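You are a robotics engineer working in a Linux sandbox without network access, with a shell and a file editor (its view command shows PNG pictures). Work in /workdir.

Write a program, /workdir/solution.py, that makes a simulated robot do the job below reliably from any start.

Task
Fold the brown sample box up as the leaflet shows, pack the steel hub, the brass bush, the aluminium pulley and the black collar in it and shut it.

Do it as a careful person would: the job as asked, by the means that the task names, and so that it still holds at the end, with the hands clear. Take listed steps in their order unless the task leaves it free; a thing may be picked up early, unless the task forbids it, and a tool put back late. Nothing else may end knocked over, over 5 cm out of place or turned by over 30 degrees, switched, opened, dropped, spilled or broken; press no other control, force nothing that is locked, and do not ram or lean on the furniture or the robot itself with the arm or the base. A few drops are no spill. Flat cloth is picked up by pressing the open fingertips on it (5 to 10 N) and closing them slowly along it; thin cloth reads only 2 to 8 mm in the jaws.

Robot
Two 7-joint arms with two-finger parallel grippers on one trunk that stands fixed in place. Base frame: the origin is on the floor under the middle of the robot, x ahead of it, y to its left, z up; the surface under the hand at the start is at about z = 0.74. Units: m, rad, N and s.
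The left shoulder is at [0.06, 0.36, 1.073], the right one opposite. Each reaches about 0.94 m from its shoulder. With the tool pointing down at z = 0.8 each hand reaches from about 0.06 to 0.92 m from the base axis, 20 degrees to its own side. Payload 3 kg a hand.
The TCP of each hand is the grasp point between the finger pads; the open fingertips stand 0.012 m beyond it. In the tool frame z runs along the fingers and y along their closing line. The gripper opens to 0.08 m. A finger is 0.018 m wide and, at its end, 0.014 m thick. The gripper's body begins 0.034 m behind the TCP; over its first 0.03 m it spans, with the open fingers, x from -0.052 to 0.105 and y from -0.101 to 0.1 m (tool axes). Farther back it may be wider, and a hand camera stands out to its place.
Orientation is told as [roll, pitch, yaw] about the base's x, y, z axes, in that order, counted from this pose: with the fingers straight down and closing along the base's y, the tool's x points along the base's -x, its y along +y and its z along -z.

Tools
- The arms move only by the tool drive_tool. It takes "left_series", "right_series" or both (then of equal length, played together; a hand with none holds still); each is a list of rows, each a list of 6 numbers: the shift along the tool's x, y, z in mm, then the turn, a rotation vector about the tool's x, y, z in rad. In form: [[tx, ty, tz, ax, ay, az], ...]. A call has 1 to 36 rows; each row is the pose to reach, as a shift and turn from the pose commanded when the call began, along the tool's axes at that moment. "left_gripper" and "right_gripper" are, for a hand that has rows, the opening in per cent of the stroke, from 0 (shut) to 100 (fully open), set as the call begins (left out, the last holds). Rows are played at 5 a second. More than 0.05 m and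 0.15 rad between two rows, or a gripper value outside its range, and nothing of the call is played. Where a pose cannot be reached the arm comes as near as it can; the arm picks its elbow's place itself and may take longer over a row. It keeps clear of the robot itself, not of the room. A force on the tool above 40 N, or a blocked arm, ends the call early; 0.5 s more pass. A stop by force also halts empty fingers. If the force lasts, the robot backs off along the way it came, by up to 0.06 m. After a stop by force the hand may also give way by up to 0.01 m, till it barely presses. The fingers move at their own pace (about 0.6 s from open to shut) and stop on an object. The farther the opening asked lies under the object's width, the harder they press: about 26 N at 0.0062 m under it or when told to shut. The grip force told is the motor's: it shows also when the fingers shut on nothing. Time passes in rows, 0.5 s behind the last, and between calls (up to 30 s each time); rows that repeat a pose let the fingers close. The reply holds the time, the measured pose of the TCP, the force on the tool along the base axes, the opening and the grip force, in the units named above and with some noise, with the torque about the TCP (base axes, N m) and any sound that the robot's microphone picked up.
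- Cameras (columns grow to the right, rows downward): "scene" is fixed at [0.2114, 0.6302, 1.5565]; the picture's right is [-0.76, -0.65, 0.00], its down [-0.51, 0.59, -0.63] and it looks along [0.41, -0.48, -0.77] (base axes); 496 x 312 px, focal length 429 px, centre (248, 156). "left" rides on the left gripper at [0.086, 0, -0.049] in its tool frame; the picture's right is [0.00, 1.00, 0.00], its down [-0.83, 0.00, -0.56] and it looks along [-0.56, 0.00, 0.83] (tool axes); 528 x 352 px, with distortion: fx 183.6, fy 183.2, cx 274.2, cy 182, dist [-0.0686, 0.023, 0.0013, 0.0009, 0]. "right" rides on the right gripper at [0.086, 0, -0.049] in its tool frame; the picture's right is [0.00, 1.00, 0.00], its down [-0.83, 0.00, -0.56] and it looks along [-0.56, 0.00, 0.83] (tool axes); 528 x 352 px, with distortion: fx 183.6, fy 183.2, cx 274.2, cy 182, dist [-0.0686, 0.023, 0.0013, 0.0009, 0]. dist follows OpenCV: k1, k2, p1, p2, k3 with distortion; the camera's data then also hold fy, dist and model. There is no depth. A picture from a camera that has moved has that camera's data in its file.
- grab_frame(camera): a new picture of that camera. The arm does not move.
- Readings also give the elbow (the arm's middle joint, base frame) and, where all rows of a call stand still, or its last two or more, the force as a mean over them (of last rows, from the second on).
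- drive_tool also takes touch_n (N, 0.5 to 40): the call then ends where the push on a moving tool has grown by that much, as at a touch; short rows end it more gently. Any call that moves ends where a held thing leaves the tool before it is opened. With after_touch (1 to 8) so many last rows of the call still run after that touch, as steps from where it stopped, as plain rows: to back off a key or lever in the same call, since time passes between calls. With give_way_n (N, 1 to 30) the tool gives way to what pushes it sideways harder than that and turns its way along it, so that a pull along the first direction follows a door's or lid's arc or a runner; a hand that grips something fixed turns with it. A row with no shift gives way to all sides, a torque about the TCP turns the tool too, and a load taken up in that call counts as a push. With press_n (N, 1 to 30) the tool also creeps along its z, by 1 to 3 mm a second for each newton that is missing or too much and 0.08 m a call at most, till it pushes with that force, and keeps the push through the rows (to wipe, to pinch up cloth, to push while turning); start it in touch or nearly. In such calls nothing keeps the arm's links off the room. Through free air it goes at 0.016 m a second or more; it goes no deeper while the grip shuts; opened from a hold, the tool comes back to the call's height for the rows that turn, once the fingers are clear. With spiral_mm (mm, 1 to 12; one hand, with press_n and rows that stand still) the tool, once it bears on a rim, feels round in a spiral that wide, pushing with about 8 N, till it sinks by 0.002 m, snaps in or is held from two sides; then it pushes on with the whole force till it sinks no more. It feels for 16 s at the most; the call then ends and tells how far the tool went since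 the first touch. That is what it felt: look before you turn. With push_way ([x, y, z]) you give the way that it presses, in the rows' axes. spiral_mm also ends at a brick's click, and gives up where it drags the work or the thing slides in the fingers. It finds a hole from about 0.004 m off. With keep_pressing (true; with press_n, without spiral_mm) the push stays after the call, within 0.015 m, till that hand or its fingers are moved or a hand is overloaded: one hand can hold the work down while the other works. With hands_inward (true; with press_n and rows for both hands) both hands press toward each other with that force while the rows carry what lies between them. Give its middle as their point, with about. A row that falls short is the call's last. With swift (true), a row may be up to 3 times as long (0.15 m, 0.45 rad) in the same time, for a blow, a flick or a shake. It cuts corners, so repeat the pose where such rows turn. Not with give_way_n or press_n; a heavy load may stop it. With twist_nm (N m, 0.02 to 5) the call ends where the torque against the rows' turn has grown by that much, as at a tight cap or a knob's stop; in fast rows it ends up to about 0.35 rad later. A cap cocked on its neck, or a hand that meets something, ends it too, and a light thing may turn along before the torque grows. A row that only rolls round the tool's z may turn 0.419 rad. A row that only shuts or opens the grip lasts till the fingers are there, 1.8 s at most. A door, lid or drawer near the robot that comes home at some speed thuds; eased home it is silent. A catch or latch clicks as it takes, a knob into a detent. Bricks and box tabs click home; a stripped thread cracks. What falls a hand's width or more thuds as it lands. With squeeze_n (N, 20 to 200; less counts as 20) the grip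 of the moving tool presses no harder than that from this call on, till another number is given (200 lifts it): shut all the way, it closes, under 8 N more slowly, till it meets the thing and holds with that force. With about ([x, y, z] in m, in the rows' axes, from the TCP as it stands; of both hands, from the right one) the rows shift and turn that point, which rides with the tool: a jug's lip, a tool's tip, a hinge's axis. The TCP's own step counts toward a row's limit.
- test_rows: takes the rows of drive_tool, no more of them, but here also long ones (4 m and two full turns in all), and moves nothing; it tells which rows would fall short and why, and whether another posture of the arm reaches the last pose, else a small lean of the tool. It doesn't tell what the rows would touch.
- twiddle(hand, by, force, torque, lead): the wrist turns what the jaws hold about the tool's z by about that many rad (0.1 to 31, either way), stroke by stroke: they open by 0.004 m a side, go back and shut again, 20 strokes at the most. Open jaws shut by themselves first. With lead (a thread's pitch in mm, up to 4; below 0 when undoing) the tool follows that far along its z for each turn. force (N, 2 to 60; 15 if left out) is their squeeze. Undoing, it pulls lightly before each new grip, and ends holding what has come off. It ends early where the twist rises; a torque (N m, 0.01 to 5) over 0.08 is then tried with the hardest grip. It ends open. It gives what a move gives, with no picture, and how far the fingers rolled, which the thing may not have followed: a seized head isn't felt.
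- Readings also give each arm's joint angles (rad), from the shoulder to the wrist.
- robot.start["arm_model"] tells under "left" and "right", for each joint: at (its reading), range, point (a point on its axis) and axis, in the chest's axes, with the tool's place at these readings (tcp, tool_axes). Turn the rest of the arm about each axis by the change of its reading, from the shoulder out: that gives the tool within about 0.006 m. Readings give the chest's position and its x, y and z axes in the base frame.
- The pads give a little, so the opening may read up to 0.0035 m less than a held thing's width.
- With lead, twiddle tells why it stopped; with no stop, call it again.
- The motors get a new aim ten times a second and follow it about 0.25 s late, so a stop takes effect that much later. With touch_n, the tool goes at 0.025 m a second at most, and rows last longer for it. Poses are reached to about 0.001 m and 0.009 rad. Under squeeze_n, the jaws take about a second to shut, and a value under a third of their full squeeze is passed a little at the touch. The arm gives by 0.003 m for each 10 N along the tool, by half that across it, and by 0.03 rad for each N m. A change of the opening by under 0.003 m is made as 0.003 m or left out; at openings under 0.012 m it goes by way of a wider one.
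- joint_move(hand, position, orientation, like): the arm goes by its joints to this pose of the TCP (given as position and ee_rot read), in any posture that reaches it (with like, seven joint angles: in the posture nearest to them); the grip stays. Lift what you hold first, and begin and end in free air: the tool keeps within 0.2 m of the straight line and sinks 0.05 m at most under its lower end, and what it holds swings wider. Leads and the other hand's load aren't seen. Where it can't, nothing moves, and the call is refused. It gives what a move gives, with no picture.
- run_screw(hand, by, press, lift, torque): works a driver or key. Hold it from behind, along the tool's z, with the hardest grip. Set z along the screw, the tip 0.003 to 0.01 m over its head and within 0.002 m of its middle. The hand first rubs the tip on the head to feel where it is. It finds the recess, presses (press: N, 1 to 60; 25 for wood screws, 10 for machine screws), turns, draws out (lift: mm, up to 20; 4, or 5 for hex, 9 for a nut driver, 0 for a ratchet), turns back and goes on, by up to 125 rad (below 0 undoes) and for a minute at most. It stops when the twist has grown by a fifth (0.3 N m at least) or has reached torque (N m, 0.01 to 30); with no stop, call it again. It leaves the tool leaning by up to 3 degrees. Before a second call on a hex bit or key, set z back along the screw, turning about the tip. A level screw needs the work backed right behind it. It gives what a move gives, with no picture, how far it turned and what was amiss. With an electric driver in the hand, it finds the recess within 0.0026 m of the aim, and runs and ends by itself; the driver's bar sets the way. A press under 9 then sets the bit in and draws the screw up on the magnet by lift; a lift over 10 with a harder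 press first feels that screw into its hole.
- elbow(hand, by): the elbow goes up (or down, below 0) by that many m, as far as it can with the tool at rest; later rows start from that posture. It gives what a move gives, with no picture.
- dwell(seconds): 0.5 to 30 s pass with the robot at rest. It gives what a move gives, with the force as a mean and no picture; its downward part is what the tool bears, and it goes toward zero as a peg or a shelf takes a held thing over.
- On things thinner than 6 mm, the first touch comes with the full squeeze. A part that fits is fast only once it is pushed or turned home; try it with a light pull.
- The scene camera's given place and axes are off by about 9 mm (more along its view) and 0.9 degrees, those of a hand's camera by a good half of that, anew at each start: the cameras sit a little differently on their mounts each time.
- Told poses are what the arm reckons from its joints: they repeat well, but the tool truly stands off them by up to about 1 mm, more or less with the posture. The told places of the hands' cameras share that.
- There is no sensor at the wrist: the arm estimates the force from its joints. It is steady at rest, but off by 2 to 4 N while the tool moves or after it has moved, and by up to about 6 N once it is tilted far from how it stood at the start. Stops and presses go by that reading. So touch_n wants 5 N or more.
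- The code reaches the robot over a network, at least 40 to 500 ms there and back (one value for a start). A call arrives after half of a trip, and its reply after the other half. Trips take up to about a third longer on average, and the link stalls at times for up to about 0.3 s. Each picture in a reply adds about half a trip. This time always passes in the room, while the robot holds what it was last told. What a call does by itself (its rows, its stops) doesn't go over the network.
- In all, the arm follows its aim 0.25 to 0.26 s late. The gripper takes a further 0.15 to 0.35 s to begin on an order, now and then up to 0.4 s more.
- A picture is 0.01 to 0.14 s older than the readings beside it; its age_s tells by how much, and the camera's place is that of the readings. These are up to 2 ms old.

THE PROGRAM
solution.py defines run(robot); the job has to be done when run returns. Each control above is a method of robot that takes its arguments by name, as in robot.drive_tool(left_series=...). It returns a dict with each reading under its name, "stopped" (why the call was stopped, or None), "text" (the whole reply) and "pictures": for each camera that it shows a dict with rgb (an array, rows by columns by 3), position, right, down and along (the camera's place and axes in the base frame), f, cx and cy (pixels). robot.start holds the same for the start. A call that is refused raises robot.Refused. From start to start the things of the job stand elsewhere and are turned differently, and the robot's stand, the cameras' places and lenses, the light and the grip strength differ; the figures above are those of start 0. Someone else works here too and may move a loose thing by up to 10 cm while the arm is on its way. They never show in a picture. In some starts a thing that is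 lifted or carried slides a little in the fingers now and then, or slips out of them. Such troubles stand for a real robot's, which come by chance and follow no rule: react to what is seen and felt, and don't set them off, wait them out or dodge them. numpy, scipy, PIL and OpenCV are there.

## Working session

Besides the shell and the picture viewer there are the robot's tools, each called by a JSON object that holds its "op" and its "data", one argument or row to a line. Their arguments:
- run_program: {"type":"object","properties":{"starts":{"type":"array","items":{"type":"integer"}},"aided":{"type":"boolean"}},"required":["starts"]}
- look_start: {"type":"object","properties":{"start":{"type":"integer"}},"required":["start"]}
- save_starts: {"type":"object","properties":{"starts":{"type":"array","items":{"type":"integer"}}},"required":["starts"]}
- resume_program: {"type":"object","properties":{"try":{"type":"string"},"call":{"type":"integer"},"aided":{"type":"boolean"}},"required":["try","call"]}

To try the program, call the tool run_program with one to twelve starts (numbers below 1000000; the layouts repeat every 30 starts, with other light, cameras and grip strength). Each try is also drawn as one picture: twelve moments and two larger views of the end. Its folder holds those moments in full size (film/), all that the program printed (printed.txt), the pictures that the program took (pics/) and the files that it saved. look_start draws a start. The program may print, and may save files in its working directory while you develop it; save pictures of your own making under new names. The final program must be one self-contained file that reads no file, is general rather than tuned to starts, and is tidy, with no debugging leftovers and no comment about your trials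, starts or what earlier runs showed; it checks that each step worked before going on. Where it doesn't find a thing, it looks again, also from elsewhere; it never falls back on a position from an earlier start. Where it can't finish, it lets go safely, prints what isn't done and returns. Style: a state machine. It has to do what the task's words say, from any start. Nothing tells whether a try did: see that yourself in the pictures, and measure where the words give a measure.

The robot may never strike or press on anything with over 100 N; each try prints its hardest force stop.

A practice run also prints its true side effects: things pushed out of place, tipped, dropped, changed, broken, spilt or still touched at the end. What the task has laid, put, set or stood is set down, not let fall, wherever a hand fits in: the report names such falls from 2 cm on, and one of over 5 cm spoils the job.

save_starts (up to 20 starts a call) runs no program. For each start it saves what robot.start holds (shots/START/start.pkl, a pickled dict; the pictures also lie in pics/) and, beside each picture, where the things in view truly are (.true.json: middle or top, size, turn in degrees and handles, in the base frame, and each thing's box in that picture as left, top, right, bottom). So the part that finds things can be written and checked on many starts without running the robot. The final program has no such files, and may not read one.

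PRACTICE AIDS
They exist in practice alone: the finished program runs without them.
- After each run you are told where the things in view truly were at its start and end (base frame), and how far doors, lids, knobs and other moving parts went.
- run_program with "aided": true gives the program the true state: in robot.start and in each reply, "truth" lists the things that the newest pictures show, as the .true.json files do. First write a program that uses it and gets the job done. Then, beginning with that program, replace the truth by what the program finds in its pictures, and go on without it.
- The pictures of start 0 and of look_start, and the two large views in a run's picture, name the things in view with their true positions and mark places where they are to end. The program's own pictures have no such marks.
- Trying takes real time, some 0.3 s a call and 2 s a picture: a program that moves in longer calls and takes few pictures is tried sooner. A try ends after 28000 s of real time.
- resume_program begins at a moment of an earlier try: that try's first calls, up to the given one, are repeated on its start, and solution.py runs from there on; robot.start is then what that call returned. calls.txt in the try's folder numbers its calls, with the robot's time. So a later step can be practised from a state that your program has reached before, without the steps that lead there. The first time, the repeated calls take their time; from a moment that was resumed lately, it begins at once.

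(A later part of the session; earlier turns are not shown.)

```bash
cd /workdir && cat src/e_arms.py src/f_plan.py
```

```text
# ---------------------------------------------------------------- the arms

SHOULDER = {'left': np.array([60.0, 360.0]), 'right': np.array([60.0, -360.0])}
REACH = (290.0, 775.0)                           # of a wrist from its shoulder, seen from above
BLIND = {'left': -71.0, 'right': 88.0}           # the bearing that a hand's camera cannot be turned through
DOWN = np.diag([-1.0, 1.0, -1.0])
TIP, CAMERA_EDGE, BACK_EDGE = (0, 0, 12), (9, 0, 12), (-9, 0, 12)      # points of the fingertips
HAND_OUTLINE = np.array([(105, 0), (32, 100), (-32, 100), (-52, 0), (-32, -100), (32, -100),
                         (0, 50), (0, -50), (55, 0)])
FAST, BRISK, WARY, SLOW, CREEP = 40.0, 12.0, 5.0, 2.0, 0.5              # mm a row
STROKE = 80.0


def attitude(azimuth, lean_x=0.0, lean_y=0.0):
    """Fingers down, the camera toward the azimuth, and the wrist leaning toward +x and +y."""
    lean = np.hypot(lean_x, lean_y) + 1e-12
    return spin((-lean_y / lean, lean_x / lean, 0), lean) @ spin(Z, azimuth - 180) @ DOWN


def heading(pose):
    """The azimuth and the leans that `attitude` takes."""
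    up = -pose[:3, 2]
    lean = np.degrees(np.arccos(np.clip(up[2], -1, 1))) * up[:2] / (np.linalg.norm(up[:2]) + 1e-12)
    return np.array([bearing(attitude(0) @ attitude(0, *lean).T @ pose[:3, 0]), *lean])


def tool(base, rotation, place, point=TIP):
    """The pose of the TCP that puts a point of the fingers at a place in a frame."""
    return base @ frame(rotation, np.array(place, float) - rotation @ point)


def reach_margin(hand, points):
    distance = np.linalg.norm(points - SHOULDER[hand], axis=-1)
    return np.minimum(distance - REACH[0], REACH[1] - distance)


def turn_margin(hand, azimuth):
    return np.abs((np.asarray(azimuth) - BLIND[hand] + 180) % 360 - 180)


class Arms:
    """Moves the hands through poses given in the table frame."""

    def __init__(self, robot):
        self.robot = robot
        self.reading = robot.start
        self.aim = {hand: self.pose(hand) for hand in HANDS}
        self.clicks = 0

    def pose(self, hand):
        return frame(Rotation.from_euler('xyz', self.reading[f'{hand}_ee_rot']).as_matrix() @ DOWN,
                     1000 * np.array(self.reading[f'{hand}_position']) - TABLE_TOP)

    def force(self, hand):
        return np.array(self.reading[f'{hand}_contact_force'])

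    def width(self, hand):
        return 1000 * self.reading[f'{hand}_width']

    def note(self, reading):
        self.reading = reading
        self.clicks += sum(line.count('click') for line in reading['text'].splitlines() if 'heard' in line)

    def wait(self, seconds):
        self.note(self.robot.dwell(seconds=seconds))

    def rows(self, paths, step, turn):
        """Cuts the hands' paths into equally many steps."""
        count = max(len(path) for path in paths.values())
        paths = {hand: [self.aim[hand], *path] + path[-1:] * (count - len(path)) for hand, path in paths.items()}
        poses = {hand: [] for hand in paths}
        for leg in range(count):
            sizes = np.array([apart(*path[leg:leg + 2]) for path in paths.values()]) / (step, turn)
            steps = max(1, int(np.ceil(sizes.max() - 1e-6)))
            for hand, path in paths.items():
                poses[hand] += [between(*path[leg:leg + 2], (k + 1) / steps) for k in range(steps)]
        return poses

    def play(self, paths, step=FAST, turn=7.0, jaws=None, rest=0, **options):
        """Drives along paths; gives the reason if the robot stopped early."""
        poses = self.rows({hand: path if isinstance(path, list) else [path] for hand, path in paths.items()},
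                          step, turn)
        poses = {hand: path + path[-1:] * rest for hand, path in poses.items()}
        options.update({f'{hand}_gripper': 100 * width / STROKE for hand, width in (jaws or {}).items()})
        for first in range(0, len(next(iter(poses.values()))), 36):
            series = {}
            for hand, path in poses.items():
                shifts = np.linalg.inv(self.aim[hand]) @ np.array(path[first:first + 36])
                series[f'{hand}_series'] = np.hstack(
                    [shifts[:, :3, 3], Rotation.from_matrix(shifts[:, :3, :3]).as_rotvec()]).tolist()
            try:
                self.note(self.robot.drive_tool(**series, **options))
            except self.robot.Refused as refusal:
                raise Setback(f'a move was refused: {refusal}') from None
            for hand, path in poses.items():
                self.aim[hand] = path[first:first + 36][-1]
            stopped = self.reading['stopped'] or next(
                (f'the {hand} hand fell short' for hand in poses if self.strayed(hand)), None)
            if stopped:
                self.aim.update({hand: self.pose(hand) for hand in poses})
                return stopped
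        return None

    def strayed(self, hand):
        """Whether a hand stands farther from its aim than its load explains."""
        distance, angle = apart(self.aim[hand], self.pose(hand))
        load = np.linalg.norm(self.force(hand))
        return distance > 6 + 0.7 * load or angle > 4 + 0.3 * load

    def move(self, paths, *speeds, **options):
        stopped = self.play(paths, *speeds, **options)
        if stopped:
            raise Setback(stopped)

    def fly(self, goals, jaws=None):
        """Goes through free air, turning each hand the way round that its wrist allows."""
        for _ in range(4):
            paths = {}
            for hand, goal in goals.items():
                start, end = heading(self.aim[hand]), heading(goal)
                for angles in (start, end):
                    angles[0] = (angles[0] - BLIND[hand]) % 360 + BLIND[hand]
                legs = 1 + int(abs(end[0] - start[0]) / 40)
                paths[hand] = [frame(attitude(*(start + share * (end - start))),
                                     between(self.aim[hand], goal, share)[:3, 3])
                               for share in np.arange(1, legs + 1) / legs]
            self.play(paths, jaws=jaws, rest=1)
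            if self.reading['stopped']:
                raise Setback(self.reading['stopped'])
            goals = {hand: goal for hand, goal in goals.items()
                     if (np.array(apart(goal, self.pose(hand))) > (2.5, 1.2)).any()}
            if not goals:
                return
            self.aim.update({hand: self.pose(hand) for hand in goals})
        raise Setback(f'the {" and ".join(goals)} hand could not get to its place')

    def grip(self, hand, width, **options):
        self.move({hand: self.aim[hand]}, jaws={hand: width}, rest=5, **options)

    def rise(self, height, hands=HANDS, step=FAST):
        """Takes hands straight up, if they are lower than this."""
        paths = {hand: frame(origin=(0, 0, height - self.aim[hand][2, 3])) @ self.aim[hand]
                 for hand in hands if self.aim[hand][2, 3] < height - 1}
        if paths:
            self.move(paths, step)

    def press(self, hand, pose_at, surface, newtons):
        """Comes down on a surface of about that height and loads it; gives the height aimed at."""
        self.move({hand: pose_at(surface + 4.5)}, WARY)
        height = surface - 1.5
        self.move({hand: pose_at(height)}, CREEP)
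        for _ in range(4):
            lacking = newtons - self.force(hand)[2]
            if lacking < 2:
                return height
            height -= min(lacking / 3.2, 5)
            self.move({hand: pose_at(height)}, SLOW if lacking < newtons - 4 else CREEP)
        if self.force(hand)[2] < newtons / 2:
            raise Setback('the hand found nothing to press on')
        return height

    def strain(self, goals, gives):
        """Reaches goals against a load by adding to them what the arms give; updates `gives`."""
        for _ in range(2):
            self.move({hand: frame(origin=gives[hand]) @ goal for hand, goal in goals.items()}, 1.0)
            for hand in goals:
                give = self.aim[hand][:3, 3] - self.pose(hand)[:3, 3]
                gives[hand] = give * min(1, 8 / (np.linalg.norm(give) + 1e-9))


# ---------------------------------------------------------------- where to work

class Stage:
    """A way for the box to lie while it is worked on. All points are in the box frame."""

    def __init__(self, yaw, centre, on_table, in_air, wrists, zone):
        self.yaw = yaw
        self.centre = np.array(centre, float)    # the point that should lie midway between the arms
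        self.on_table = np.array(on_table)       # these need table under them
        self.in_air = np.array(in_air)           # these must keep clear of what stands on the table
        self.wrists = wrists                     # these must be within reach
        self.zone = np.array(zone, float)        # no part may lie within these

    def best_place(self, bench):
        """The pose of the box (x, y, yaw) that leaves the widest margins."""
        origins = GRID[::2, ::2].reshape(-1, 2)
        turn = flat(0, 0, self.yaw)

        def placed(points):
            return origins[:, None] + carry(turn, points)

        margins = [bench.margin(placed(self.on_table)), bench.room(placed(self.in_air))]
        margins += [reach_margin(hand, placed(points)) + 15 for hand, points in self.wrists.items()]
        offset = np.abs(placed([self.centre])[:, 0] - (520, 45)) @ (0.04, 0.15)
        return (*origins[(np.minimum(np.hstack(margins).min(axis=1), 22) - offset).argmax()], self.yaw)


TRAY_STAGE = Stage(
    yaw=-25, centre=(0, 0),
    on_table=[(-150, 15), (-150, -45), (55, -195), (-55, -195)],
    in_air=[(240, 15), (215, 113), (135, 262), (80, 310)],
    wrists={'left': [(150, 113), (-150, 113), (-145, 0)], 'right': [(145, 15), (150, -113), (0, -185)]},
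    zone=[(165, 60), (135, -135), (60, -205), (-60, -205), (-135, -135), (-165, 60), (-122, 250), (-66, 307),
          (66, 307), (122, 250)])
LID_STAGE = Stage(
    yaw=-35, centre=(0, 196),
    on_table=[(-70, -70), (70, -70), (-137, 177), (0, 322)],
    in_air=[(222, 207), (150, 307), (100, 400)],
    wrists={'left': [(-130, 207), (0, 455), (0, 60)], 'right': [(130, 207), (0, -139), (40, 160)]},
    zone=[(95, -95), (-95, -95), (-155, 170), (-155, 250), (-60, 335), (60, 335), (155, 250), (155, 170)])

MIDDLE = np.array([0.0, 62.0])                   # of the flat blank

# Where two fingertips can press on the card to drag it: (point, bearing of the line between them,
# creases that must be flat).
DRAG_SPOTS = [
    ((0, 287), 0, ('back', 'lid', 'flap')),
    ((104, 147), 90, ('right side', 'right wing')),
    ((-104, 147), 90, ('left side', 'left wing')),
    ((0, -100), 0, ('left side', 'right side', 'front')),
    ((0, 205), 0, ('back', 'lid')),
]


def footprint(box):
    """Points of the box's rims as seen from above, in the box frame."""
    return edge_points(panel_frames({**box, 'x': 0, 'y': 0, 'yaw': 0}), slice(None, None, 3))[:, :2]


def route(box, goal, bench):
    """Frames that lead the box to a pose in small steps, giving way to what stands on the table."""
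    outline = footprint(box)
    turn = (goal[2] - box['yaw'] + 270) % 360 - 270
    start, end = carry(box_frame(box), MIDDLE), carry(flat(*goal), MIDDLE)
    count = 1 + int(max(abs(turn) / 6, np.linalg.norm(end - start) / 25))
    frames = [box_frame(box)]
    for share in np.arange(1, count) / count:
        pose = flat(*(start + share * (end - start)), box['yaw'] + share * turn) @ flat(*-MIDDLE)
        while bench.room(carry(pose, outline)).min() < 25 and bench.margin(carry(pose, MIDDLE)) > 90:
            pose = flat(-4, 0) @ pose
        frames.append(pose)
    return frames + [flat(*goal)]


def choose_drag(box, frames, bench):
    """The hold that takes the box farthest along a route: (hand, point, azimuth in the box frame, frames)."""
    best, best_count = None, 1
    for hand in HANDS:
        for point, line, creases in DRAG_SPOTS:
            if max(abs(box[name]) for name in creases) > 8:
                continue
            for azimuth in (line + 90, line - 90):
                count = 0
                for pose in frames:
                    place = pose @ flat(*point, azimuth)
                    if (bench.margin(carry(place, [(0, 47), (0, -47)])).min() < 20
                            or bench.room(carry(place, HAND_OUTLINE)).min() < 10
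                            or reach_margin(hand, place[:2, 3]) < 15
                            or turn_margin(hand, bearing(place[:, 0])) < 35
                            or apart(frames[0], pose)[1] > 65):
                        break
                    count += 1
                if count > best_count:
                    best, best_count = (hand, point, azimuth, frames[:count]), count
    if best is None:
        raise Setback('there is no hold on the box to drag it by')
    return best


def parking_place(bench, busy, others, start):
    """A free place for a part; `busy` maps the distance from where the box will be worked on."""
    margins = [bench.margins - 35, bench.rooms - 70, busy - 32, reach_margin('right', GRID) + 10]
    margins += [(np.linalg.norm(GRID - other, axis=-1) - 62) for other in others]
    slack = np.min(margins, axis=0)
    far_side = np.maximum(GRID[..., 1], 0)
    score = np.minimum(slack, 14) - 0.01 * np.linalg.norm(GRID - start, axis=-1) - 0.03 * far_side
    return GRID[np.unravel_index(score.argmax(), score.shape)]


def grasp_azimuth(place, others, box, bench):
    """The azimuth at which the right hand has most room to take or leave a part."""
    rims = edge_points(panel_frames(box))
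    walls = rims[rims[:, 2] > 30, :2]

    def room(azimuth):
        hand = flat(*place, azimuth)
        body, fingers = carry(hand, HAND_OUTLINE), carry(hand, [(0, y) for y in (-47, -32, 32, 47)])
        gaps = [bench.room(body).min(), turn_margin('right', azimuth) - 35]
        gaps += [np.linalg.norm(fingers - other, axis=1).min() - 34 for other in others]
        gaps.append(np.linalg.norm(fingers[:, None] - rims[:, :2], axis=-1).min() + 5)
        if len(walls):
            gaps.append(np.linalg.norm(body[:, None] - walls, axis=-1).min() - 25)
        return min(*gaps, 20) - 0.02 * abs(azimuth - 240)

    return max(range(120, 420, 10), key=room)
```

```bash
cd /workdir && cat src/g_folds.py
```

```text
# ---------------------------------------------------------------- folding

class Folder:
    """The hand motions that fold the card. `base` is always the box frame.

    A crease springs back by about two fifths, so it is bent far beyond its place and held there.
    """

    SETTING_TIME = 10

    def __init__(self, arms):
        self.arms = arms
        self.level = dict.fromkeys(HANDS, 0.6)   # the height at which each hand last felt the table

    def hold_down(self, hand, base, place, azimuth, lean=0.0, newtons=22, width=56):
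        """Keeps the card from sliding, with two fingertips that hover over it."""
        def pose_at(height):
            return self.holder(base, place, azimuth, lean, height)

        self.arms.fly({hand: pose_at(30)}, jaws={hand: width})
        self.arms.press(hand, pose_at, CARD + self.level[hand], newtons)

    @staticmethod
    def holder(base, place, azimuth, lean, height):
        return tool(base, attitude(azimuth, *lean * unit(azimuth)), (*place, height), CAMERA_EDGE if lean else TIP)

    @staticmethod
    def fingers(edge, span, first, second, lean):
        """Puts the backs of the two fingertips at (outward, height) from a crease, leaning outward."""
        (x1, z1), (x2, z2) = first, second
        rotation = spin(Z, np.degrees((x2 - x1) / span)) @ spin(X, np.degrees((z1 - z2) / span)) @ attitude(0, lean)
        return tool(edge, rotation, ((x1 + x2) / 2, 0, (z1 + z2) / 2 + 0.31 * max(lean, 0)), BACK_EDGE)

    def feel_edge(self, hand, edge, length, width, newtons, lead):
        """Slides the first finger along the table against the card's edge; gives how far in it aims."""
        arms, span = self.arms, width + 20

        def slide(x):
            arms.move({hand: self.fingers(edge, span, (x, level - 0.7), (x + lead, level + 0.8), -2)}, CREEP)

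        def hover(height):
            return self.fingers(edge, span, (length + 5, height), (length + 5 + lead, height), -2)

        arms.fly({hand: hover(30)}, jaws={hand: width})
        arms.move({hand: hover(self.level[hand] + 3.5)}, WARY)
        arms.move({hand: hover(self.level[hand] - 2.5)}, CREEP)
        level = self.level[hand] = carry(arms.pose(hand), BACK_EDGE)[2]
        slide(length + 5)
        x = length - 1
        for _ in range(7):
            slide(x)
            lacking = newtons - edge[:3, 0] @ arms.force(hand)
            if lacking < 1:
                return x
            x -= min(2, lacking / 1.5)
        raise Setback('the edge of the card was not felt')

    def lift_edge(self, hand, edge, length, width=32):
        """Raises a flat panel: the fingers take turns to rub its edge upward, then swing it up."""
        lead = 5
        x = self.feel_edge(hand, edge, length, width, 12, lead)
        low, high = self.level[hand] + 1.5, self.level[hand] + 5

        def at(first, second, lean):
            return self.fingers(edge, width + 20, first, second, lean)

        def first_lifts(x, lean):
            return [at((x, high), (x + lead, low), lean), at((x, high), (x, low), lean),
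                    at((x + lead, high), (x, low), lean)]

        def swung(angle):
            dx, dz = length * (unit(angle) - (cos(12), 10 / length))
            return at((x + lead + dx, high + dz), (x + dx, low + dz), 5)

        second_lifts = [at((x + lead, low), (x, high), 5), at((x, low), (x, high), 5),
                        at((x, low), (x + lead, high), 5)]
        self.arms.move({hand: first_lifts(x, -2) + second_lifts + first_lifts(x - 0.7, 5)}, CREEP, 0.85)
        self.arms.move({hand: [swung(angle) for angle in np.linspace(np.degrees(10 / length), 50, 12)]}, 1.5)
        self.arms.move({hand: [at((length + 12, z), (length + 12, z), 0) for z in (15, 70)]}, BRISK)

    def lift_panel(self, worker, edge, length, base, held_at, azimuth, lean):
        """One hand holds the card down while the other raises a panel."""
        holder = OTHER[worker]
        self.arms.fly({holder: self.holder(base, held_at, azimuth, lean, 100),
                       worker: tool(edge, attitude(0), (length + 15, 0, 100))})
        self.hold_down(holder, base, held_at, azimuth, lean)
        self.lift_edge(worker, edge, length)
        self.arms.rise(100, step=BRISK)

    def crease(self, edges, length, start, top, width):
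        """Bends raised panels from `start` to `top` degrees; `edges` holds a crease's frame for each hand."""
        def poses(*places):
            return {hand: [tool(edge, attitude(0, lean), (x, 0, z), BACK_EDGE) for x, z, lean in places]
                    for hand, edge in edges.items()}

        def on_edge(angle, squeeze):
            return length * cos(angle) + 1.5 * sin(angle) - squeeze, max(4, length * sin(angle) - 10), 0

        def on_face(angle):
            radius, over = 8 + 0.515 * length, max(angle - 90, 0)
            return (radius * cos(angle) + 1.5 * sin(angle) - 2,
                    1.5 + radius * sin(angle) - 1.5 * cos(angle) - over / 30, min(over / 2, 20))

        start = min(start, 55)
        outside = on_edge(start - 5, -8)
        self.arms.fly({hand: path[0] for hand, path in poses((outside[0], 80, 0)).items()},
                      jaws=dict.fromkeys(edges, width))
        self.arms.move(poses(outside, on_edge(start, -3)), WARY)
        self.arms.move(poses(*(on_edge(angle, 4) for angle in np.linspace(start, 60, 6))), 1.0)
        self.arms.move(poses(*map(on_face, np.linspace(80, top, 7))), SLOW)
        self.arms.wait(self.SETTING_TIME)
        self.arms.move(poses(*map(on_face, np.linspace(top, 80, 6)), (length - 10, 32, 0), (length - 5, 90, 0)), WARY)

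    def turn_ears(self, base, end, ears, top):
        """Swings the ears at the front (end -1) or back (end 1) inward; `ears` holds (sign, angle of its side)."""
        worker = 'right' if end < 0 else 'left'
        held_at = (0, 160 if end < 0 else -115)

        def pushing(sign, side, angle, height=11.0, gap=0.0):
            along, outward = unit(angle + 90) * (sign, end), unit(angle) * (sign, end)
            lean = np.interp(angle, (40, 90), (14, 2))
            crease = np.array([sign * (HALF_X + 9.5 * cos(side) / sin(side)), end * EAR_Y])
            return tool(base, attitude(bearing(outward), *lean * outward),
                        (*(crease + 40 * along + (1.5 + gap) * outward), height + 0.16 * lean), BACK_EDGE)

        self.arms.fly({OTHER[worker]: self.holder(base, held_at, -90 * end, 0, 100),
                       worker: pushing(*ears[0], 0, 90, 12)}, jaws={worker: 0})
        self.hold_down(OTHER[worker], base, held_at, -90 * end, newtons=16, width=STROKE)
        for ear in ears:
            self.arms.fly({worker: pushing(*ear, 0, 70, 12)})
            self.arms.move({worker: pushing(*ear, 0, gap=12)}, WARY)
            self.arms.move({worker: [pushing(*ear, angle) for angle in np.linspace(0, top, 34)]}, 4.0)
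            self.arms.wait(self.SETTING_TIME)
            self.arms.move({worker: [pushing(*ear, angle) for angle in np.linspace(top, 70, 10)]
                            + [pushing(*ear, 70, 70)]}, BRISK)
        self.arms.rise(100, step=BRISK)

    @staticmethod
    def on_inner_wall(front, top, inner, along):
        """A point on the outer face of the inner wall, as (distance before the box's middle, height)."""
        slope = front + top + inner
        return ((HALF_Y, CARD / 2) + WALL * unit(front) + WALL_TOP * unit(front + top)
                + along * unit(slope) + CARD / 2 * unit(slope - 90))

    def raise_front(self, base):
        """Lifts the front wall by the edge of the inner wall and creases it upright."""
        arms, edge, length = self.arms, base @ flat(0, 0, -90), 179.5

        def on_edge(angle):
            x, z = self.on_inner_wall(angle, 0.46 * angle, 0.46 * angle, INNER) + (squeeze, 0)
            z, lead = self.level['right'] - 0.7 + max(0, z - 4), 4 * max(0, 1 - angle / 25)
            return self.fingers(edge, 100, (x + lead, z + lead), (x, z), -2)

        def on_face(front, top, along, lean):
            x, z = self.on_inner_wall(front, top, top, along)
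            return tool(edge, attitude(0, lean), (x, 0, z), BACK_EDGE)

        arms.fly({'left': self.holder(base, (0, 160), 90, 0, 100), 'right': tool(edge, attitude(0), (195, 0, 100))})
        self.hold_down('left', base, (0, 160), 90, newtons=18, width=STROKE)
        x = self.feel_edge('right', edge, length, STROKE, 8, 4)
        squeeze, low = x - length, self.level['right'] - 0.7
        arms.move({'right': [self.fingers(edge, 100, (x + first, low + 4), (x + second, low), -2)
                             for first, second in ((0, 4), (0, 0), (4, 0))]}, CREEP)
        arms.move({'right': [on_edge(angle) for angle in np.linspace(1.5, 32, 16)]}, 3.0)
        rising = [on_face(*place) for place in ((45, 20, 32, 0), (58, 21, 32, 3), (70, 22, 33, 8), (80, 23, 33, 12),
                                                (90, 25, 34, 15))]
        arms.move({'right': rising + [on_face(91, 36, 34, 15)]}, 3.0)
        arms.wait(self.SETTING_TIME + 2)
        arms.move({'right': rising[::-1] + [on_face(35, 10, 33, 0), tool(edge, attitude(0), (180, 0, 110))]}, 10.0)
        arms.rise(100, step=BRISK)

    @staticmethod
    def over_front(base, inner_finger, height, width):
        """The right hand across the front wall, its inner finger that far before the box's middle."""
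        return tool(base, attitude(0, -4), (0, -inner_finger - width / 2, height))

    def roll_front(self, base, box):
        """Rolls the inner wall over the ears with one finger and clamps it against the front wall."""
        arms = self.arms

        def pushing(front, top, inner, back=0.0, up=0.0):
            slope = front + top + inner
            x, z = self.on_inner_wall(front, top, inner, 36)
            return self.over_front(base, x + 7 + 7 * sin(slope) * abs(sin(slope)) + back,
                                   z + 7 * abs(sin(slope) * cos(slope)) + up, 48)

        rest = box['front'] - 5, box['top'], box['inner']
        arms.fly({'left': self.holder(base, (0, 160), 90, 0, 100), 'right': pushing(*rest, back=20, up=55)},
                 jaws={'right': 48})
        self.hold_down('left', base, (0, 160), 90, newtons=18, width=STROKE)
        arms.move({'right': pushing(*rest, back=15)}, WARY)
        arms.move({'right': [pushing(*angles) for angles in (rest, (62, 40, 3), (75, 50, 8), (88, 58, 12))]}, 4.0)
        arms.move({'right': [pushing(90, 65, 13), pushing(90, 75, 15), self.over_front(base, 40, 45, 48),
                             self.over_front(base, 40, 38, 48)]}, SLOW)
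        arms.move({'right': self.over_front(base, 42, 38, 36)}, SLOW, jaws={'right': 36}, rest=2)
        arms.move({'right': self.over_front(base, 42, 22, 36)}, SLOW)
        for width in (28, 20, 14, 10):
            arms.move({'right': self.over_front(base, 78.3 - width, 20, width)}, SLOW, jaws={'right': width}, rest=2)

    def press_front(self, base):
        """With the jaws round the double wall, the palm presses its tabs into their slots."""
        self.arms.press('right', lambda height: self.over_front(base, 68.3, height, 10), self.level['right'] + 7, 24)
        self.arms.move({'right': self.over_front(base, 53.3, 14, 40)}, SLOW, jaws={'right': 40}, rest=2)
        self.arms.rise(100, step=BRISK)

    @staticmethod
    def on_lid(back, lid, along, off=CARD / 2):
        """A point outside the lid, as (y, height)."""
        return (HALF_Y, CARD / 2) + WALL * unit(back) + along * unit(back + lid) + off * unit(back + lid - 90)

    def raise_back(self, base):
        """Tips the tray to get a finger under the lid, and creases the back wall upright."""
        arms = self.arms

        def under(y, height):
            return tool(base, attitude(-90, 0, 40), (0, y, height), CAMERA_EDGE)

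        def lifting(*angles):
            return [under(*self.on_lid(back, lid, 126)) for back, lid in angles]

        pinch = tool(base, attitude(0), (0, -73.3, 12))
        tipped = base @ pivot(np.array([0, -78.0, 0]), X, 10) @ np.linalg.inv(base) @ frame(origin=(0, 0, 1)) @ pinch
        arms.fly({'right': frame(origin=(0, 0, 65)) @ pinch, 'left': under(320, 90)}, jaws={'right': 40, 'left': 0})
        arms.move({'right': pinch, 'left': under(312, 30)}, WARY)
        arms.grip('right', 0, squeeze_n=40)
        if not 6 < arms.width('right') < 13:
            raise Setback('the front wall was not gripped')
        arms.move({'right': tipped}, turn=1.2)
        arms.move({'left': [under(290, 17), under(254, 17)]}, WARY)
        arms.move({'right': pinch, 'left': under(254, 19)}, turn=1.2)
        arms.move({'left': lifting((3, 5), (10, 9), (20, 12), (35, 13), (50, 13), (65, 13), (80, 12), (90, 12))}, 8.0)
        arms.wait(self.SETTING_TIME)
        arms.move({'left': lifting((75, 5), (60, 0), (45, 0), (28, 0)) + [under(320, 110)]}, 15.0)
        arms.grip('right', 10)
        self.press_front(base)

    def shut_lid(self, base, box):
        """Swings the lid over with the left hand and tucks its flap in with the right."""
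        arms, width = self.arms, 60

        def fork(back, lid, along, gap=0.0):
            """The forward finger of the left hand on the lid."""
            rotation, normal = attitude(180, 0, 40), np.array([0, *unit(back + lid - 90)])
            place = (0, *self.on_lid(back, lid, along)) + normal * (gap + 7 * abs(normal @ rotation[:, 1]))
            return tool(base, rotation, place, (0, -width / 2 - 7, 12))

        def astride(lid):
            """One finger of the left hand behind the back wall and the other on the lid."""
            behind = np.array([HALF_Y + 1.7, 38])
            front = min((self.on_lid(90, lid, along) for along in np.arange(30, 70, 0.1)),
                        key=lambda point: abs(np.linalg.norm(point - behind) - width))
            return tool(base, attitude(180, 0, 180 - bearing(front - behind) % 360), (0, *(front + behind) / 2))

        def finger(y, height, point=BACK_EDGE):
            return tool(base, attitude(-90, 0, -18), (0, y, height), point)

        def on_flap(lid, flap, off=CARD / 2):
            slope = 90 + lid + flap
            return finger(*(self.on_lid(90, lid, LID, 0) + 25 * unit(slope) + off * unit(slope - 90)))

        rest = box['back'] - 5
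        arms.fly({'right': finger(-74, 80, CAMERA_EDGE), 'left': fork(rest, 0, 200, 60)},
                 jaws={'right': 56, 'left': width})
        arms.press('right', lambda height: finger(-74, height, CAMERA_EDGE), 52, 18)
        arms.fly({'left': fork(rest, 0, 126, 15)})
        swing = [(back, min(12, 3 + (back - rest) / 2), 126) for back in np.linspace(rest + 2, 80, 4)]
        arms.move({'left': [fork(*place) for place in swing + [(90, 14, 124), (90, 32, 115)]]}, WARY)
        arms.move({'right': [finger(-74, 57, CAMERA_EDGE), finger(-150, 70, CAMERA_EDGE)]}, WARY)
        arms.move({'right': finger(-130, 110)}, jaws={'right': 0})
        arms.move({'left': [fork(90, 42, 100), fork(90, 52, 80), fork(90, 59, 66)]}, 3.0)
        gives = dict.fromkeys(HANDS, np.zeros(3))
        arms.strain({'left': astride(60)}, gives)
        arms.move({'right': on_flap(60, box['flap'], 16)}, 10.0)
        arms.move({'right': on_flap(60, box['flap'])}, SLOW)
        for lid, flap in ((61, 80), (63, 95), (67, 102), (72, 103), (77, 103)):
            arms.strain({'left': astride(lid), 'right': on_flap(lid, flap)}, gives)
        arms.move({'right': finger(-95, 62)}, SLOW)
        arms.move({'right': finger(-150, 90)}, BRISK)
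        for lid in (83, 88):
            arms.strain({'left': astride(lid)}, gives)
        arms.wait(self.SETTING_TIME)
        arms.move({'left': tool(base, attitude(180, 0, 12), (0, 60, 75))}, SLOW)
        arms.rise(120)

    def level_lid(self, base):
        """Presses the front of the shut lid down until it is flush with the walls."""
        def above(height):
            return tool(base, attitude(-90), (0, -40, height))

        self.arms.fly({'right': above(110)}, jaws={'right': STROKE})
        self.arms.move({'right': above(70)}, WARY)
        self.arms.move({'right': above(self.level['right'] + WALL + CARD - 1)}, 1.0)
        self.arms.wait(self.SETTING_TIME)
        self.arms.move({'right': above(65)}, 1.0)
        self.arms.rise(120)
```

```bash
cd /workdir && cat src/h_job.py; cat dev.py
```

```text
# ---------------------------------------------------------------- the job

class Job:
    """A state machine. Each state is a method that checks its own work and gives the next state."""

    TRIES = 5
    SURVEY_PLACES = {'left': (410, 260, 450), 'right': (410, -200, 450)}
    STEPS = {
        'survey': 'finding the blank',
        'lay_blank': 'laying the blank ready',
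        'fold_sides': 'folding the sides up',
        'fold_ears': 'turning the ears in',
        'fold_front': 'folding the front wall up',
        'lock_front': 'locking the inner wall',
        'fold_wings': 'folding the wings',
        'fold_flap': 'folding the flap',
        'fold_back': 'folding the back wall up',
        'pack': 'packing the parts',
        'shut': 'shutting the lid',
    }

    def __init__(self, robot):
        self.robot = robot
        self.arms = Arms(robot)
        self.folder = Folder(self.arms)
        self.cameras = {hand: Camera() for hand in HANDS}
        self.box = self.bench = None
        self.places = {}         # the pose of the box for each stage
        self.packed = set()

    def run(self, state='survey'):
        setbacks = dict.fromkeys(self.STEPS, 0)
        while state:
            try:
                state = getattr(self, state)()
            except Setback as setback:
                print(f'Setback while {self.STEPS[state]}: {setback}')
                setbacks[state] += 1
                self.withdraw()
                if setbacks[state] >= self.TRIES:
                    undone = list(self.STEPS.values())[list(self.STEPS).index(state):]
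                    print('Not done:', ', '.join(undone))
                    return
        print('The box is folded, packed and shut.')

    def withdraw(self):
        """Lets go and backs both hands out along their fingers, then up and apart."""
        arms = self.arms
        for hand in HANDS:
            if arms.width(hand) > 2:
                arms.play({hand: arms.aim[hand]}, jaws={hand: min(arms.width(hand) + 12, STROKE)}, rest=3)
        for hand in HANDS:
            if arms.aim[hand][2, 3] < 200:
                arms.play({hand: arms.aim[hand] @ frame(origin=(0, 0, -70))}, 8.0)
        arms.play({hand: frame(origin=(0, side * 70, 60)) @ arms.aim[hand]
                   for hand, side in zip(HANDS, (1, -1))}, 20.0)

    # ---- looking

    @property
    def base(self):
        return box_frame(self.box)

    def view(self, hand):
        return View(self.cameras[hand], self.robot.grab_frame(camera=hand)['pictures'][hand])

    def views_from(self, poses):
        self.arms.fly(poses, jaws=dict.fromkeys(poses, STROKE))
        return [self.view(hand) for hand in poses]

    def views_from_above(self):
        self.arms.rise(160)
        return self.views_from({hand: tool(TABLE, attitude(180), place) for hand, place in self.SURVEY_PLACES.items()})

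    def look_from_above(self, *creases):
        views = self.views_from_above()
        self.box, fit = locate(views, self.box, creases)
        if fit < 0.2:
            raise Setback('the box was not seen')
        return views

    def look(self, *creases):
        """Measures the box's pose and the named creases from before and behind it."""
        behind = (0, 260, 170) if self.box['back'] < 20 else (0, 340, 220)
        views = self.views_from({'left': tool(self.base, attitude(90), behind),
                                 'right': tool(self.base, attitude(-90), (0, -120, 170))})
        self.box, fit = locate(views, self.box, creases)
        if fit < 0.5:
            self.look_from_above(*creases)

    def calibrate(self):
        """Finds how the cameras sit on the hands, from views of the flat blank from all round."""
        views = self.views_from_above()
        for hand in HANDS:
            home = self.arms.aim[hand]
            side = 1 if hand == 'left' else -1
            for azimuth, shift, height in ((180, (0, -110), 220), (180, (0, 110), 170), (180 - 90 * side, (0, 0), 200),
                                           (180 - 170 * side, (0, 0), 240)):
                place = carry(self.base, MIDDLE) + (shift[0], side * shift[1]) + 30 * unit(azimuth)
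                place[1] = side * max(side * place[1], -90)
                while (self.bench.room(carry(flat(*place, azimuth), HAND_OUTLINE)).min() < 10
                       or np.linalg.norm(place - SHOULDER[hand]) > 700) and place[0] > 380:
                    place[0] -= 10
                views += self.views_from({hand: tool(TABLE, attitude(azimuth), (*place, height))})
            self.arms.fly({hand: home})
        self.box, _ = locate(views[:2], self.box)
        self.box, fit = refine(views, self.box, POSE, list(self.cameras.values()), (10, 6, 3, 2))
        if fit < 0.6:
            raise Setback('the views of the blank do not agree')

    # ---- moving things about

    def take(self, place, others):
        """Picks up the part that lies near a place with the right hand; gives its name."""
        arms, level = self.arms, self.folder.level['right']
        for _ in range(4):
            azimuth = grasp_azimuth(place, others, self.box, self.bench)
            found = fit_part(*self.views_from({'right': tool(TABLE, attitude(azimuth), (*place, 90))}), place, 36)
            if found is None:
                raise Setback('the part is not where it was seen')
            (name, centre), place, moved = found, found[1], np.linalg.norm(found[1] - place)
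            if moved < 8:
                break
        diameter = 2 * PARTS[name][0]

        def above(height):
            return tool(TABLE, attitude(azimuth), (*centre, height))

        arms.move({'right': above(60)}, jaws={'right': diameter + 18})
        arms.move({'right': above(level + 3.5)}, WARY)
        arms.grip('right', 0, squeeze_n=40)
        arms.move({'right': above(16)}, 3.0)
        if abs(arms.width('right') + 1.5 - diameter) > 4:
            raise Setback(f'the {name} was not gripped')
        return name

    def put(self, name, pose_at, floor):
        """Sets the held part down on a floor of that height."""
        arms, height = self.arms, floor + self.folder.level['right'] + 3
        arms.move({'right': pose_at(height + 12)}, WARY)
        arms.move({'right': pose_at(height)}, 0.8)
        arms.grip('right', 2 * PARTS[name][0] + 5)
        arms.move({'right': pose_at(height + 25)}, WARY)
        arms.rise(110, ['right'])

    def clear_table(self, frames):
        """Parks the parts that lie where the box will be dragged or worked on."""
        busy = distance_to(covered([carry(flat(*pose), stage.zone) for stage, pose in self.places.items()]
                                   + [carry(pose, footprint(self.box)) for pose in frames[1:]]))
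        for _ in range(4):
            parts = spot_parts(self.look_from_above(), self.box, self.bench)
            in_the_way = [number for number, place in enumerate(parts) if look_up(busy, place) < 28]
            if not in_the_way:
                return
            for number in sorted(in_the_way, key=lambda number: parts[number][1]):
                others = parts[:number] + parts[number + 1:]
                goal = parking_place(self.bench, busy, others, parts[number])
                name = self.take(parts[number], others)
                rotation = attitude(grasp_azimuth(goal, others, self.box, self.bench))
                height = 35 if self.box['front'] < 20 else 70
                self.arms.rise(height + 12, ['right'], BRISK)
                self.arms.fly({'right': tool(TABLE, rotation, (*goal, height))})
                self.put(name, lambda z: tool(TABLE, rotation, (*goal, z)), 0.0)
                parts[number] = goal
        raise Setback('a part keeps lying in the way')

    def drag(self, frames):
        hand, point, azimuth, frames = choose_drag(self.box, frames, self.bench)

        def on_card(pose, height):
            return tool(pose, attitude(azimuth), (*point, height))

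        self.arms.fly({hand: on_card(frames[0], 110)}, jaws={hand: STROKE})
        self.arms.move({hand: on_card(frames[0], 55)}, BRISK)
        height = self.arms.press(hand, lambda z: on_card(frames[0], z), CARD + self.folder.level[hand], 19)
        self.arms.play({hand: [on_card(pose, height) for pose in frames]}, 2.5, 1.5)
        self.arms.rise(60, [hand], WARY)
        reached = self.arms.aim[hand] @ np.linalg.inv(on_card(TABLE, 48))
        self.box.update(x=reached[0, 3], y=reached[1, 3], yaw=bearing(reached[:, 0]))

    def is_laid(self, stage, shift, turn):
        distance, angle = apart(self.base @ flat(*stage.centre), flat(*self.places[stage]) @ flat(*stage.centre))
        return distance < shift and angle < turn

    def lay(self, stage):
        """Drags the box to its place for a stage."""
        for _ in range(10):
            if self.is_laid(stage, 10, 3):
                return
            self.clear_table(route(self.box, self.places[stage], self.bench))
            self.drag(route(self.box, self.places[stage], self.bench))
            self.look_from_above()
        raise Setback('the box would not slide to its place')

    def get_ready(self, stage, *creases):
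        """Looks at the box, and brings it back if it has left its place."""
        self.look(*creases)
        if not self.is_laid(stage, 25, 7):
            self.lay(stage)
            self.look(*creases)

    def pair(self, name, offset, y):
        """For each hand the frame of its crease of a pair, with x across the panel."""
        return {hand: self.base @ flat(sign * offset, y, 90 - 90 * sign) for hand, sign in zip(HANDS, (-1, 1))}

    def require(self, creases, least, most=180):
        for name in creases:
            if not least <= self.box[name] <= most:
                raise Setback(f'the {name} stands at {self.box[name]:.0f} degrees')

    # ---- the states

    def survey(self):
        views = self.views_from_above()
        self.box = find_blank(views)
        self.bench = Bench(views, self.box)
        self.calibrate()
        self.bench = Bench(views, self.box)
        self.places = {stage: stage.best_place(self.bench) for stage in (TRAY_STAGE, LID_STAGE)}
        return 'lay_blank'

    def lay_blank(self):
        self.look_from_above()
        self.lay(TRAY_STAGE)
        self.calibrate()
        return 'fold_sides'

    def fold_sides(self):
        sides = ('left side', 'right side')
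        self.get_ready(TRAY_STAGE, *sides)
        for hand, sign in zip(HANDS, (-1, 1)):
            if self.box[f'{hand} side'] < 12:
                edge = self.base @ flat(sign * HALF_X, sign * 15, 90 - 90 * sign)
                self.folder.lift_panel(hand, edge, SIDE, self.base, (-sign * 30, sign * 30), sign * 90, 17)
                self.look(*sides)
        self.require(sides, 12)
        self.folder.crease(self.pair('side', HALF_X, 0), SIDE, min(self.box[name] for name in sides), 140, 70)
        self.look(*sides)
        self.require(sides, 72, 100)
        return 'fold_ears'

    def fold_ears(self):
        for end, word in ((-1, 'front'), (1, 'back')):
            names = [f'{hand} {word} ear' for hand in HANDS]
            self.get_ready(TRAY_STAGE, *names)
            ears = [(sign, self.box[f'{hand} side']) for hand, sign in (('right', 1), ('left', -1))
                    if self.box[f'{hand} {word} ear'] < 70]
            if ears:
                self.folder.turn_ears(self.base, end, ears, 142)
                self.look(*names)
                self.require(names, 70)
        return 'fold_front'

    def fold_front(self):
        self.get_ready(TRAY_STAGE, 'front', 'top', 'inner')
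        if self.box['front'] < 30:
            self.folder.raise_front(self.base)
        return 'lock_front'

    def lock_front(self):
        self.get_ready(TRAY_STAGE, 'front', 'top', 'inner')
        if self.box['front'] < 30:
            raise Setback('the front wall did not rise')
        self.folder.roll_front(self.base, self.box)
        self.folder.press_front(self.base)
        self.box.update({'front': 90, 'top': 85, 'inner': 95, 'left side': 89, 'right side': 89,
                         'left front ear': 90, 'right front ear': 90})
        self.look('front')
        self.require(['front'], 84)
        return 'fold_wings'

    def fold_wings(self):
        wings = ('left wing', 'right wing')
        self.get_ready(LID_STAGE, *wings)
        for hand, sign in zip(HANDS, (-1, 1)):
            if self.box[f'{hand} wing'] < 12:
                edge = self.pair('wing', WING_X, 207)[hand]
                self.folder.lift_panel(hand, edge, WING, self.base, (-sign * 42, 212), sign * 90, 15)
                self.look(*wings)
        self.require(wings, 12)
        self.folder.crease(self.pair('wing', WING_X, 207), WING, min(self.box[name] for name in wings), 153, 32)
        self.look(*wings)
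        self.require(wings, 85, 110)
        return 'fold_flap'

    def fold_flap(self):
        self.get_ready(LID_STAGE, 'flap')
        if self.box['flap'] < 12:
            self.folder.lift_panel('left', self.base @ flat(0, FLAP_Y, 90), FLAP, self.base, (0, 170), -90, 0)
            self.look('flap')
            self.require(['flap'], 12)
        self.arms.fly({'right': self.folder.holder(self.base, (0, 170), -90, 0, 100)})
        self.folder.hold_down('right', self.base, (0, 170), -90)
        self.folder.crease({'left': self.base @ flat(0, FLAP_Y, 90)}, FLAP, self.box['flap'], 97, 56)
        self.arms.rise(100, step=BRISK)
        self.look('flap')
        self.require(['flap'], 45, 75)
        return 'fold_back'

    def fold_back(self):
        self.get_ready(LID_STAGE, 'back')
        if self.box['back'] < 25:
            self.folder.raise_back(self.base)
            self.box['back'] = 43
            self.look('back', 'lid')
            self.require(['back'], 25)
        return 'pack'

    def pack(self):
        while len(self.packed) < len(PARTS):
            parts = spot_parts(self.look_from_above(), self.box, self.bench)
            if not parts:
                raise Setback('a part was not found')
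            self.look()
            self.arms.fly({'left': tool(TABLE, attitude(180), self.SURVEY_PLACES['left'])})
            while parts:
                name = self.take(parts.pop(), parts)

                def in_box(height):
                    return tool(self.base, attitude(-90), (*PARTS[name][4], height))

                self.arms.rise(80, ['right'], BRISK)
                self.arms.fly({'right': in_box(68)})
                self.put(name, in_box, CARD)
                self.packed.add(name)
        return 'shut'

    def shut(self):
        self.look('back', 'lid')
        self.folder.shut_lid(self.base, self.box)
        self.box.update(back=88, lid=90, flap=88)
        self.look('lid')
        self.require(['lid'], 80)
        self.folder.level_lid(self.base)
        self.look('lid')
        self.require(['lid'], 85)
        return None


def run(robot):
    Job(robot).run()


# ================================================================ dev
import pickle, os, sys, time, traceback
np.set_printoptions(precision=1, suppress=True, linewidth=220)
TN={'left side':'left side','right side':'right side','left front ear':'left front ear','right front ear':'right front ear','left back ear':'left back ear','right back ear':'right back ear','front wall':'front','wall top':'top','inner wall':'inner','back wall':'back','lid':'lid','left lid wing':'left wing','right lid wing':'right wing','lid flap':'flap'}
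SN=dict(zip(TN.values(),'Ls Rs Lf Rf Lb Rb F Top In B Lid Lw Rw Fl'.split()))
PIV={'left side':(-86.5,0),'right side':(86.5,0),'back':(0,76.6),'front':(0,-76.6)}
class Spy:
    def __init__(s,robot):
        s.r=robot; s.start=robot.start; s.Refused=robot.Refused; s.n=0; s.true=new_box(0,0,0); s.parts={}; s.pics=[]; s.clock=0; s.trace=[]; s.eat(robot.start)
    def eat(s,r):
        s.clock=r.get('clock',s.clock)
        th={t['name'].replace('brown sample box','').strip():t for t in r.get('truth',[])}
        for k,t in th.items():
            if k in TN: s.true[TN[k]]=t['now']
            if k in PARTS: s.parts[k]=np.array(t['centre'])*1000-TABLE_TOP
        if '' in th:
            A=[(0,0)]; B=[th['']['centre'][:2]]
            for k,t in th.items():
                if k in TN and TN[k] in PIV and 'pivot' in t: A.append(PIV[TN[k]]); B.append(t['pivot'][:2])
            if abs(s.true['back'])<1 and abs(s.true['lid'])<1:
                for k,p in (('lid',(0,124.7)),('lid flap',(0,267.7))):
                    if k in th and 'pivot' in th[k]: A.append(p); B.append(th[k]['pivot'][:2])
            A=np.array(A,float); B=np.array(B)*1000; a=(A-A.mean(0))@[1,1j]; c=(B-B.mean(0))@[1,1j]
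            y=np.degrees(np.angle((a.conj()*c).sum()+3000*np.exp(1j*np.radians(th['']['yaw'])))); o=B.mean(0)-carry(flat(0,0,y),A.mean(0))
            s.true.update(x=o[0],y=o[1],yaw=y)
        return r
    def call(s,name,kw):
        r=s.eat(getattr(s.r,name)(**kw)); s.n+=1
        if name=='grab_frame': s.pics.append((kw['camera'],r['pictures'][kw['camera']]))
        else:
            fr=[f for f in traceback.extract_stack() if f.name not in('call','drive_tool','dwell','play','move','<module>')][-2:]
            o=f"{s.n} t{s.clock:.0f} {'/'.join(f.name+':'+str(f.lineno) for f in fr)}"
            inv=np.linalg.inv(box_frame(s.true))
            for h in HANDS:
                P=inv@frame(Rotation.from_euler('xyz',r[h+'_ee_rot']).as_matrix()@DOWN,1000*np.array(r[h+'_position'])-TABLE_TOP)
                if h+'_series' in kw: o+=f" {h[0].upper()}({','.join(f'{v:.1f}' for v in carry(P,TIP))})F({','.join(f'{v:.0f}' for v in inv[:3,:3]@r[h+'_contact_force'])})w{1000*r[h+'_width']:.0f}"
            ex=[l for l in r['text'].splitlines() if 'heard' in l or ':' not in l[:45]]
            s.log(o+' | '+s.angles(True)+' '+' '.join(ex)[:200]+(' STOP '+r['stopped'][:110] if r['stopped'] else ''))
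        return r
    last={}
    def angles(s,changed=False):
        ks=[k for k in SN if (abs(s.true[k]-s.last.get(k,0))>0.8 if changed else abs(s.true[k])>1.5)]
        if changed: s.last.update({k:s.true[k] for k in ks})
        return ' '.join(f"{SN[k]}{s.true[k]:.0f}" for k in ks)
    def log(s,t):
        with open('trace.txt','a') as f: f.write(t+'\n')
    def drive_tool(s,**kw): return s.call('drive_tool',kw)
    def dwell(s,**kw): return s.call('dwell',kw)
    def grab_frame(s,**kw): return s.call('grab_frame',kw)
    def __getattr__(s,name): return lambda **kw: s.call(name,kw)
def say(t):
    print(f'[{SPY.n}] {t}'); SPY.log('# '+t)
_locate=locate; REC=[]
def locate(views,box,creases=()):
    t=time.time(); out,fit=_locate(views,box,creases); T=SPY.true
    REC.append(dict(kind='locate',n=SPY.n,pics=[v.raw for v in views],cams={h:(c.balance,c.mount) for h,c in JOB.cameras.items()},prior=dict(box),creases=creases,true=dict(T),parts=dict(SPY.parts)))
    if AIDED:
        e=np.linalg.inv(box_frame(T))@box_frame(out)
        say(f"look err({e[0,3]:.1f},{e[1,3]:.1f},{bearing(e[:,0]):.1f}) fit{fit:.2f} "+' '.join(f"{SN[k]}{T[k]:.0f}{out[k]-T[k]:+.0f}" for k in creases))
        if TRUE_ANGLES:
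            out={**out,**{k:T[k] for k in CREASES}}
            if apart(e,TABLE)[0]>2.5 or fit<.5: out,fit=refine(views,{**out,**{k:T[k] for k in POSE}},POSE); fit=max(fit,.6)
    else: say(f"look ({out['x']:.0f},{out['y']:.0f},{out['yaw']:.1f}) fit{fit:.2f} "+' '.join(f"{SN[k]}{out[k]:.0f}" for k in creases))
    return out,fit
_fit_part=fit_part
def fit_part(view,place,span,floor=0.0):
    out=_fit_part(view,place,span,floor)
    REC.append(dict(kind='part',n=SPY.n,pics=[view.raw],cams={h:(c.balance,c.mount) for h,c in JOB.cameras.items()},place=place,span=span,floor=floor,true=dict(SPY.true),parts=dict(SPY.parts)))
    say(f"part {out and out[0]} {out and (out[1]-SPY.parts.get(out[0],np.zeros(3))[:2])}"); return out
_spot=spot_parts
def spot_parts(views,box,bench):
    out=_spot(views,box,bench)
    say('spots '+' '.join(f"{min(np.linalg.norm(p-q[:2]) for q in SPY.parts.values()):.0f}" if SPY.parts else str(p) for p in out)); return out
class DevJob(Job):
    def view(self,hand):
        v=Job.view(self,hand); v.raw=SPY.pics.pop(); return v
    def calibrate(self):
        n=len(REC); vs=[]; old=self.view
        self.view=lambda h: (vs.append(old(h)),vs[-1])[1]
        try: Job.calibrate(self)
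        finally: del self.view; REC.append(dict(kind='calib',n=SPY.n,pics=[v.raw for v in vs],true=dict(SPY.true),prior=dict(self.box),parts=dict(SPY.parts)))
        e=np.linalg.inv(box_frame(SPY.true))@self.base
        say(f"calib err({e[0,3]:.1f},{e[1,3]:.1f},{bearing(e[:,0]):.2f}) {[c.mount for c in self.cameras.values()]}".replace('array',''))
def wrap(name):
    def f(self):
        st=dict(box=self.box,bench=self.bench and vars(self.bench),places=list(self.places.values()),cams={h:(c.balance,c.mount) for h,c in self.cameras.items()},level=self.folder.level,state=name,true=SPY.true,parts=SPY.parts,aim=self.arms.aim,extra={k:v for k,v in vars(self).items() if k not in('robot','arms','folder','cameras','box','bench','places')})
        pickle.dump(st,open(f'state_{SPY.n}.pkl','wb')); say(f"== {name} {SPY.angles()}"+(f" {np.array(st['places'])[:,:2].tolist()}" if name=='lay_blank' else ''))
        if name==STOP: return None
        return getattr(Job,name)(self)
    return f
for k in Job.STEPS: setattr(DevJob,k,wrap(k))
def run(robot):
    global SPY,JOB,AIDED
    AIDED='truth' in robot.start; SPY=Spy(robot); JOB=DevJob(SPY); state='survey'
    if RESUME:
        st=pickle.load(open(f'/workdir/runs/{RESUME[0]}/state_{RESUME[1]}.pkl','rb')); SPY.n=RESUME[1]; AIDED=True
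        JOB.box=st['box']; JOB.bench=Bench.__new__(Bench); vars(JOB.bench).update(st['bench']); JOB.places=dict(zip((TRAY_STAGE,LID_STAGE),st['places'])); vars(JOB).update(st['extra'])
        for h,(b,m) in st['cams'].items(): JOB.cameras[h].balance=b; JOB.cameras[h].mount=m
        JOB.folder.level=st['level']; state=st['state']; SPY.true=st['true']; SPY.parts=st['parts']; JOB.arms.aim=st['aim']
    if TRIES: Job.TRIES=TRIES
    try: JOB.run(state)
    finally:
        say('end '+SPY.angles()+f" clicks{JOB.arms.clicks} "+' '.join(str(carry(np.linalg.inv(box_frame(SPY.true)),p)) for p in SPY.parts.values())); pickle.dump(REC,open('rec.pkl','wb'))
```

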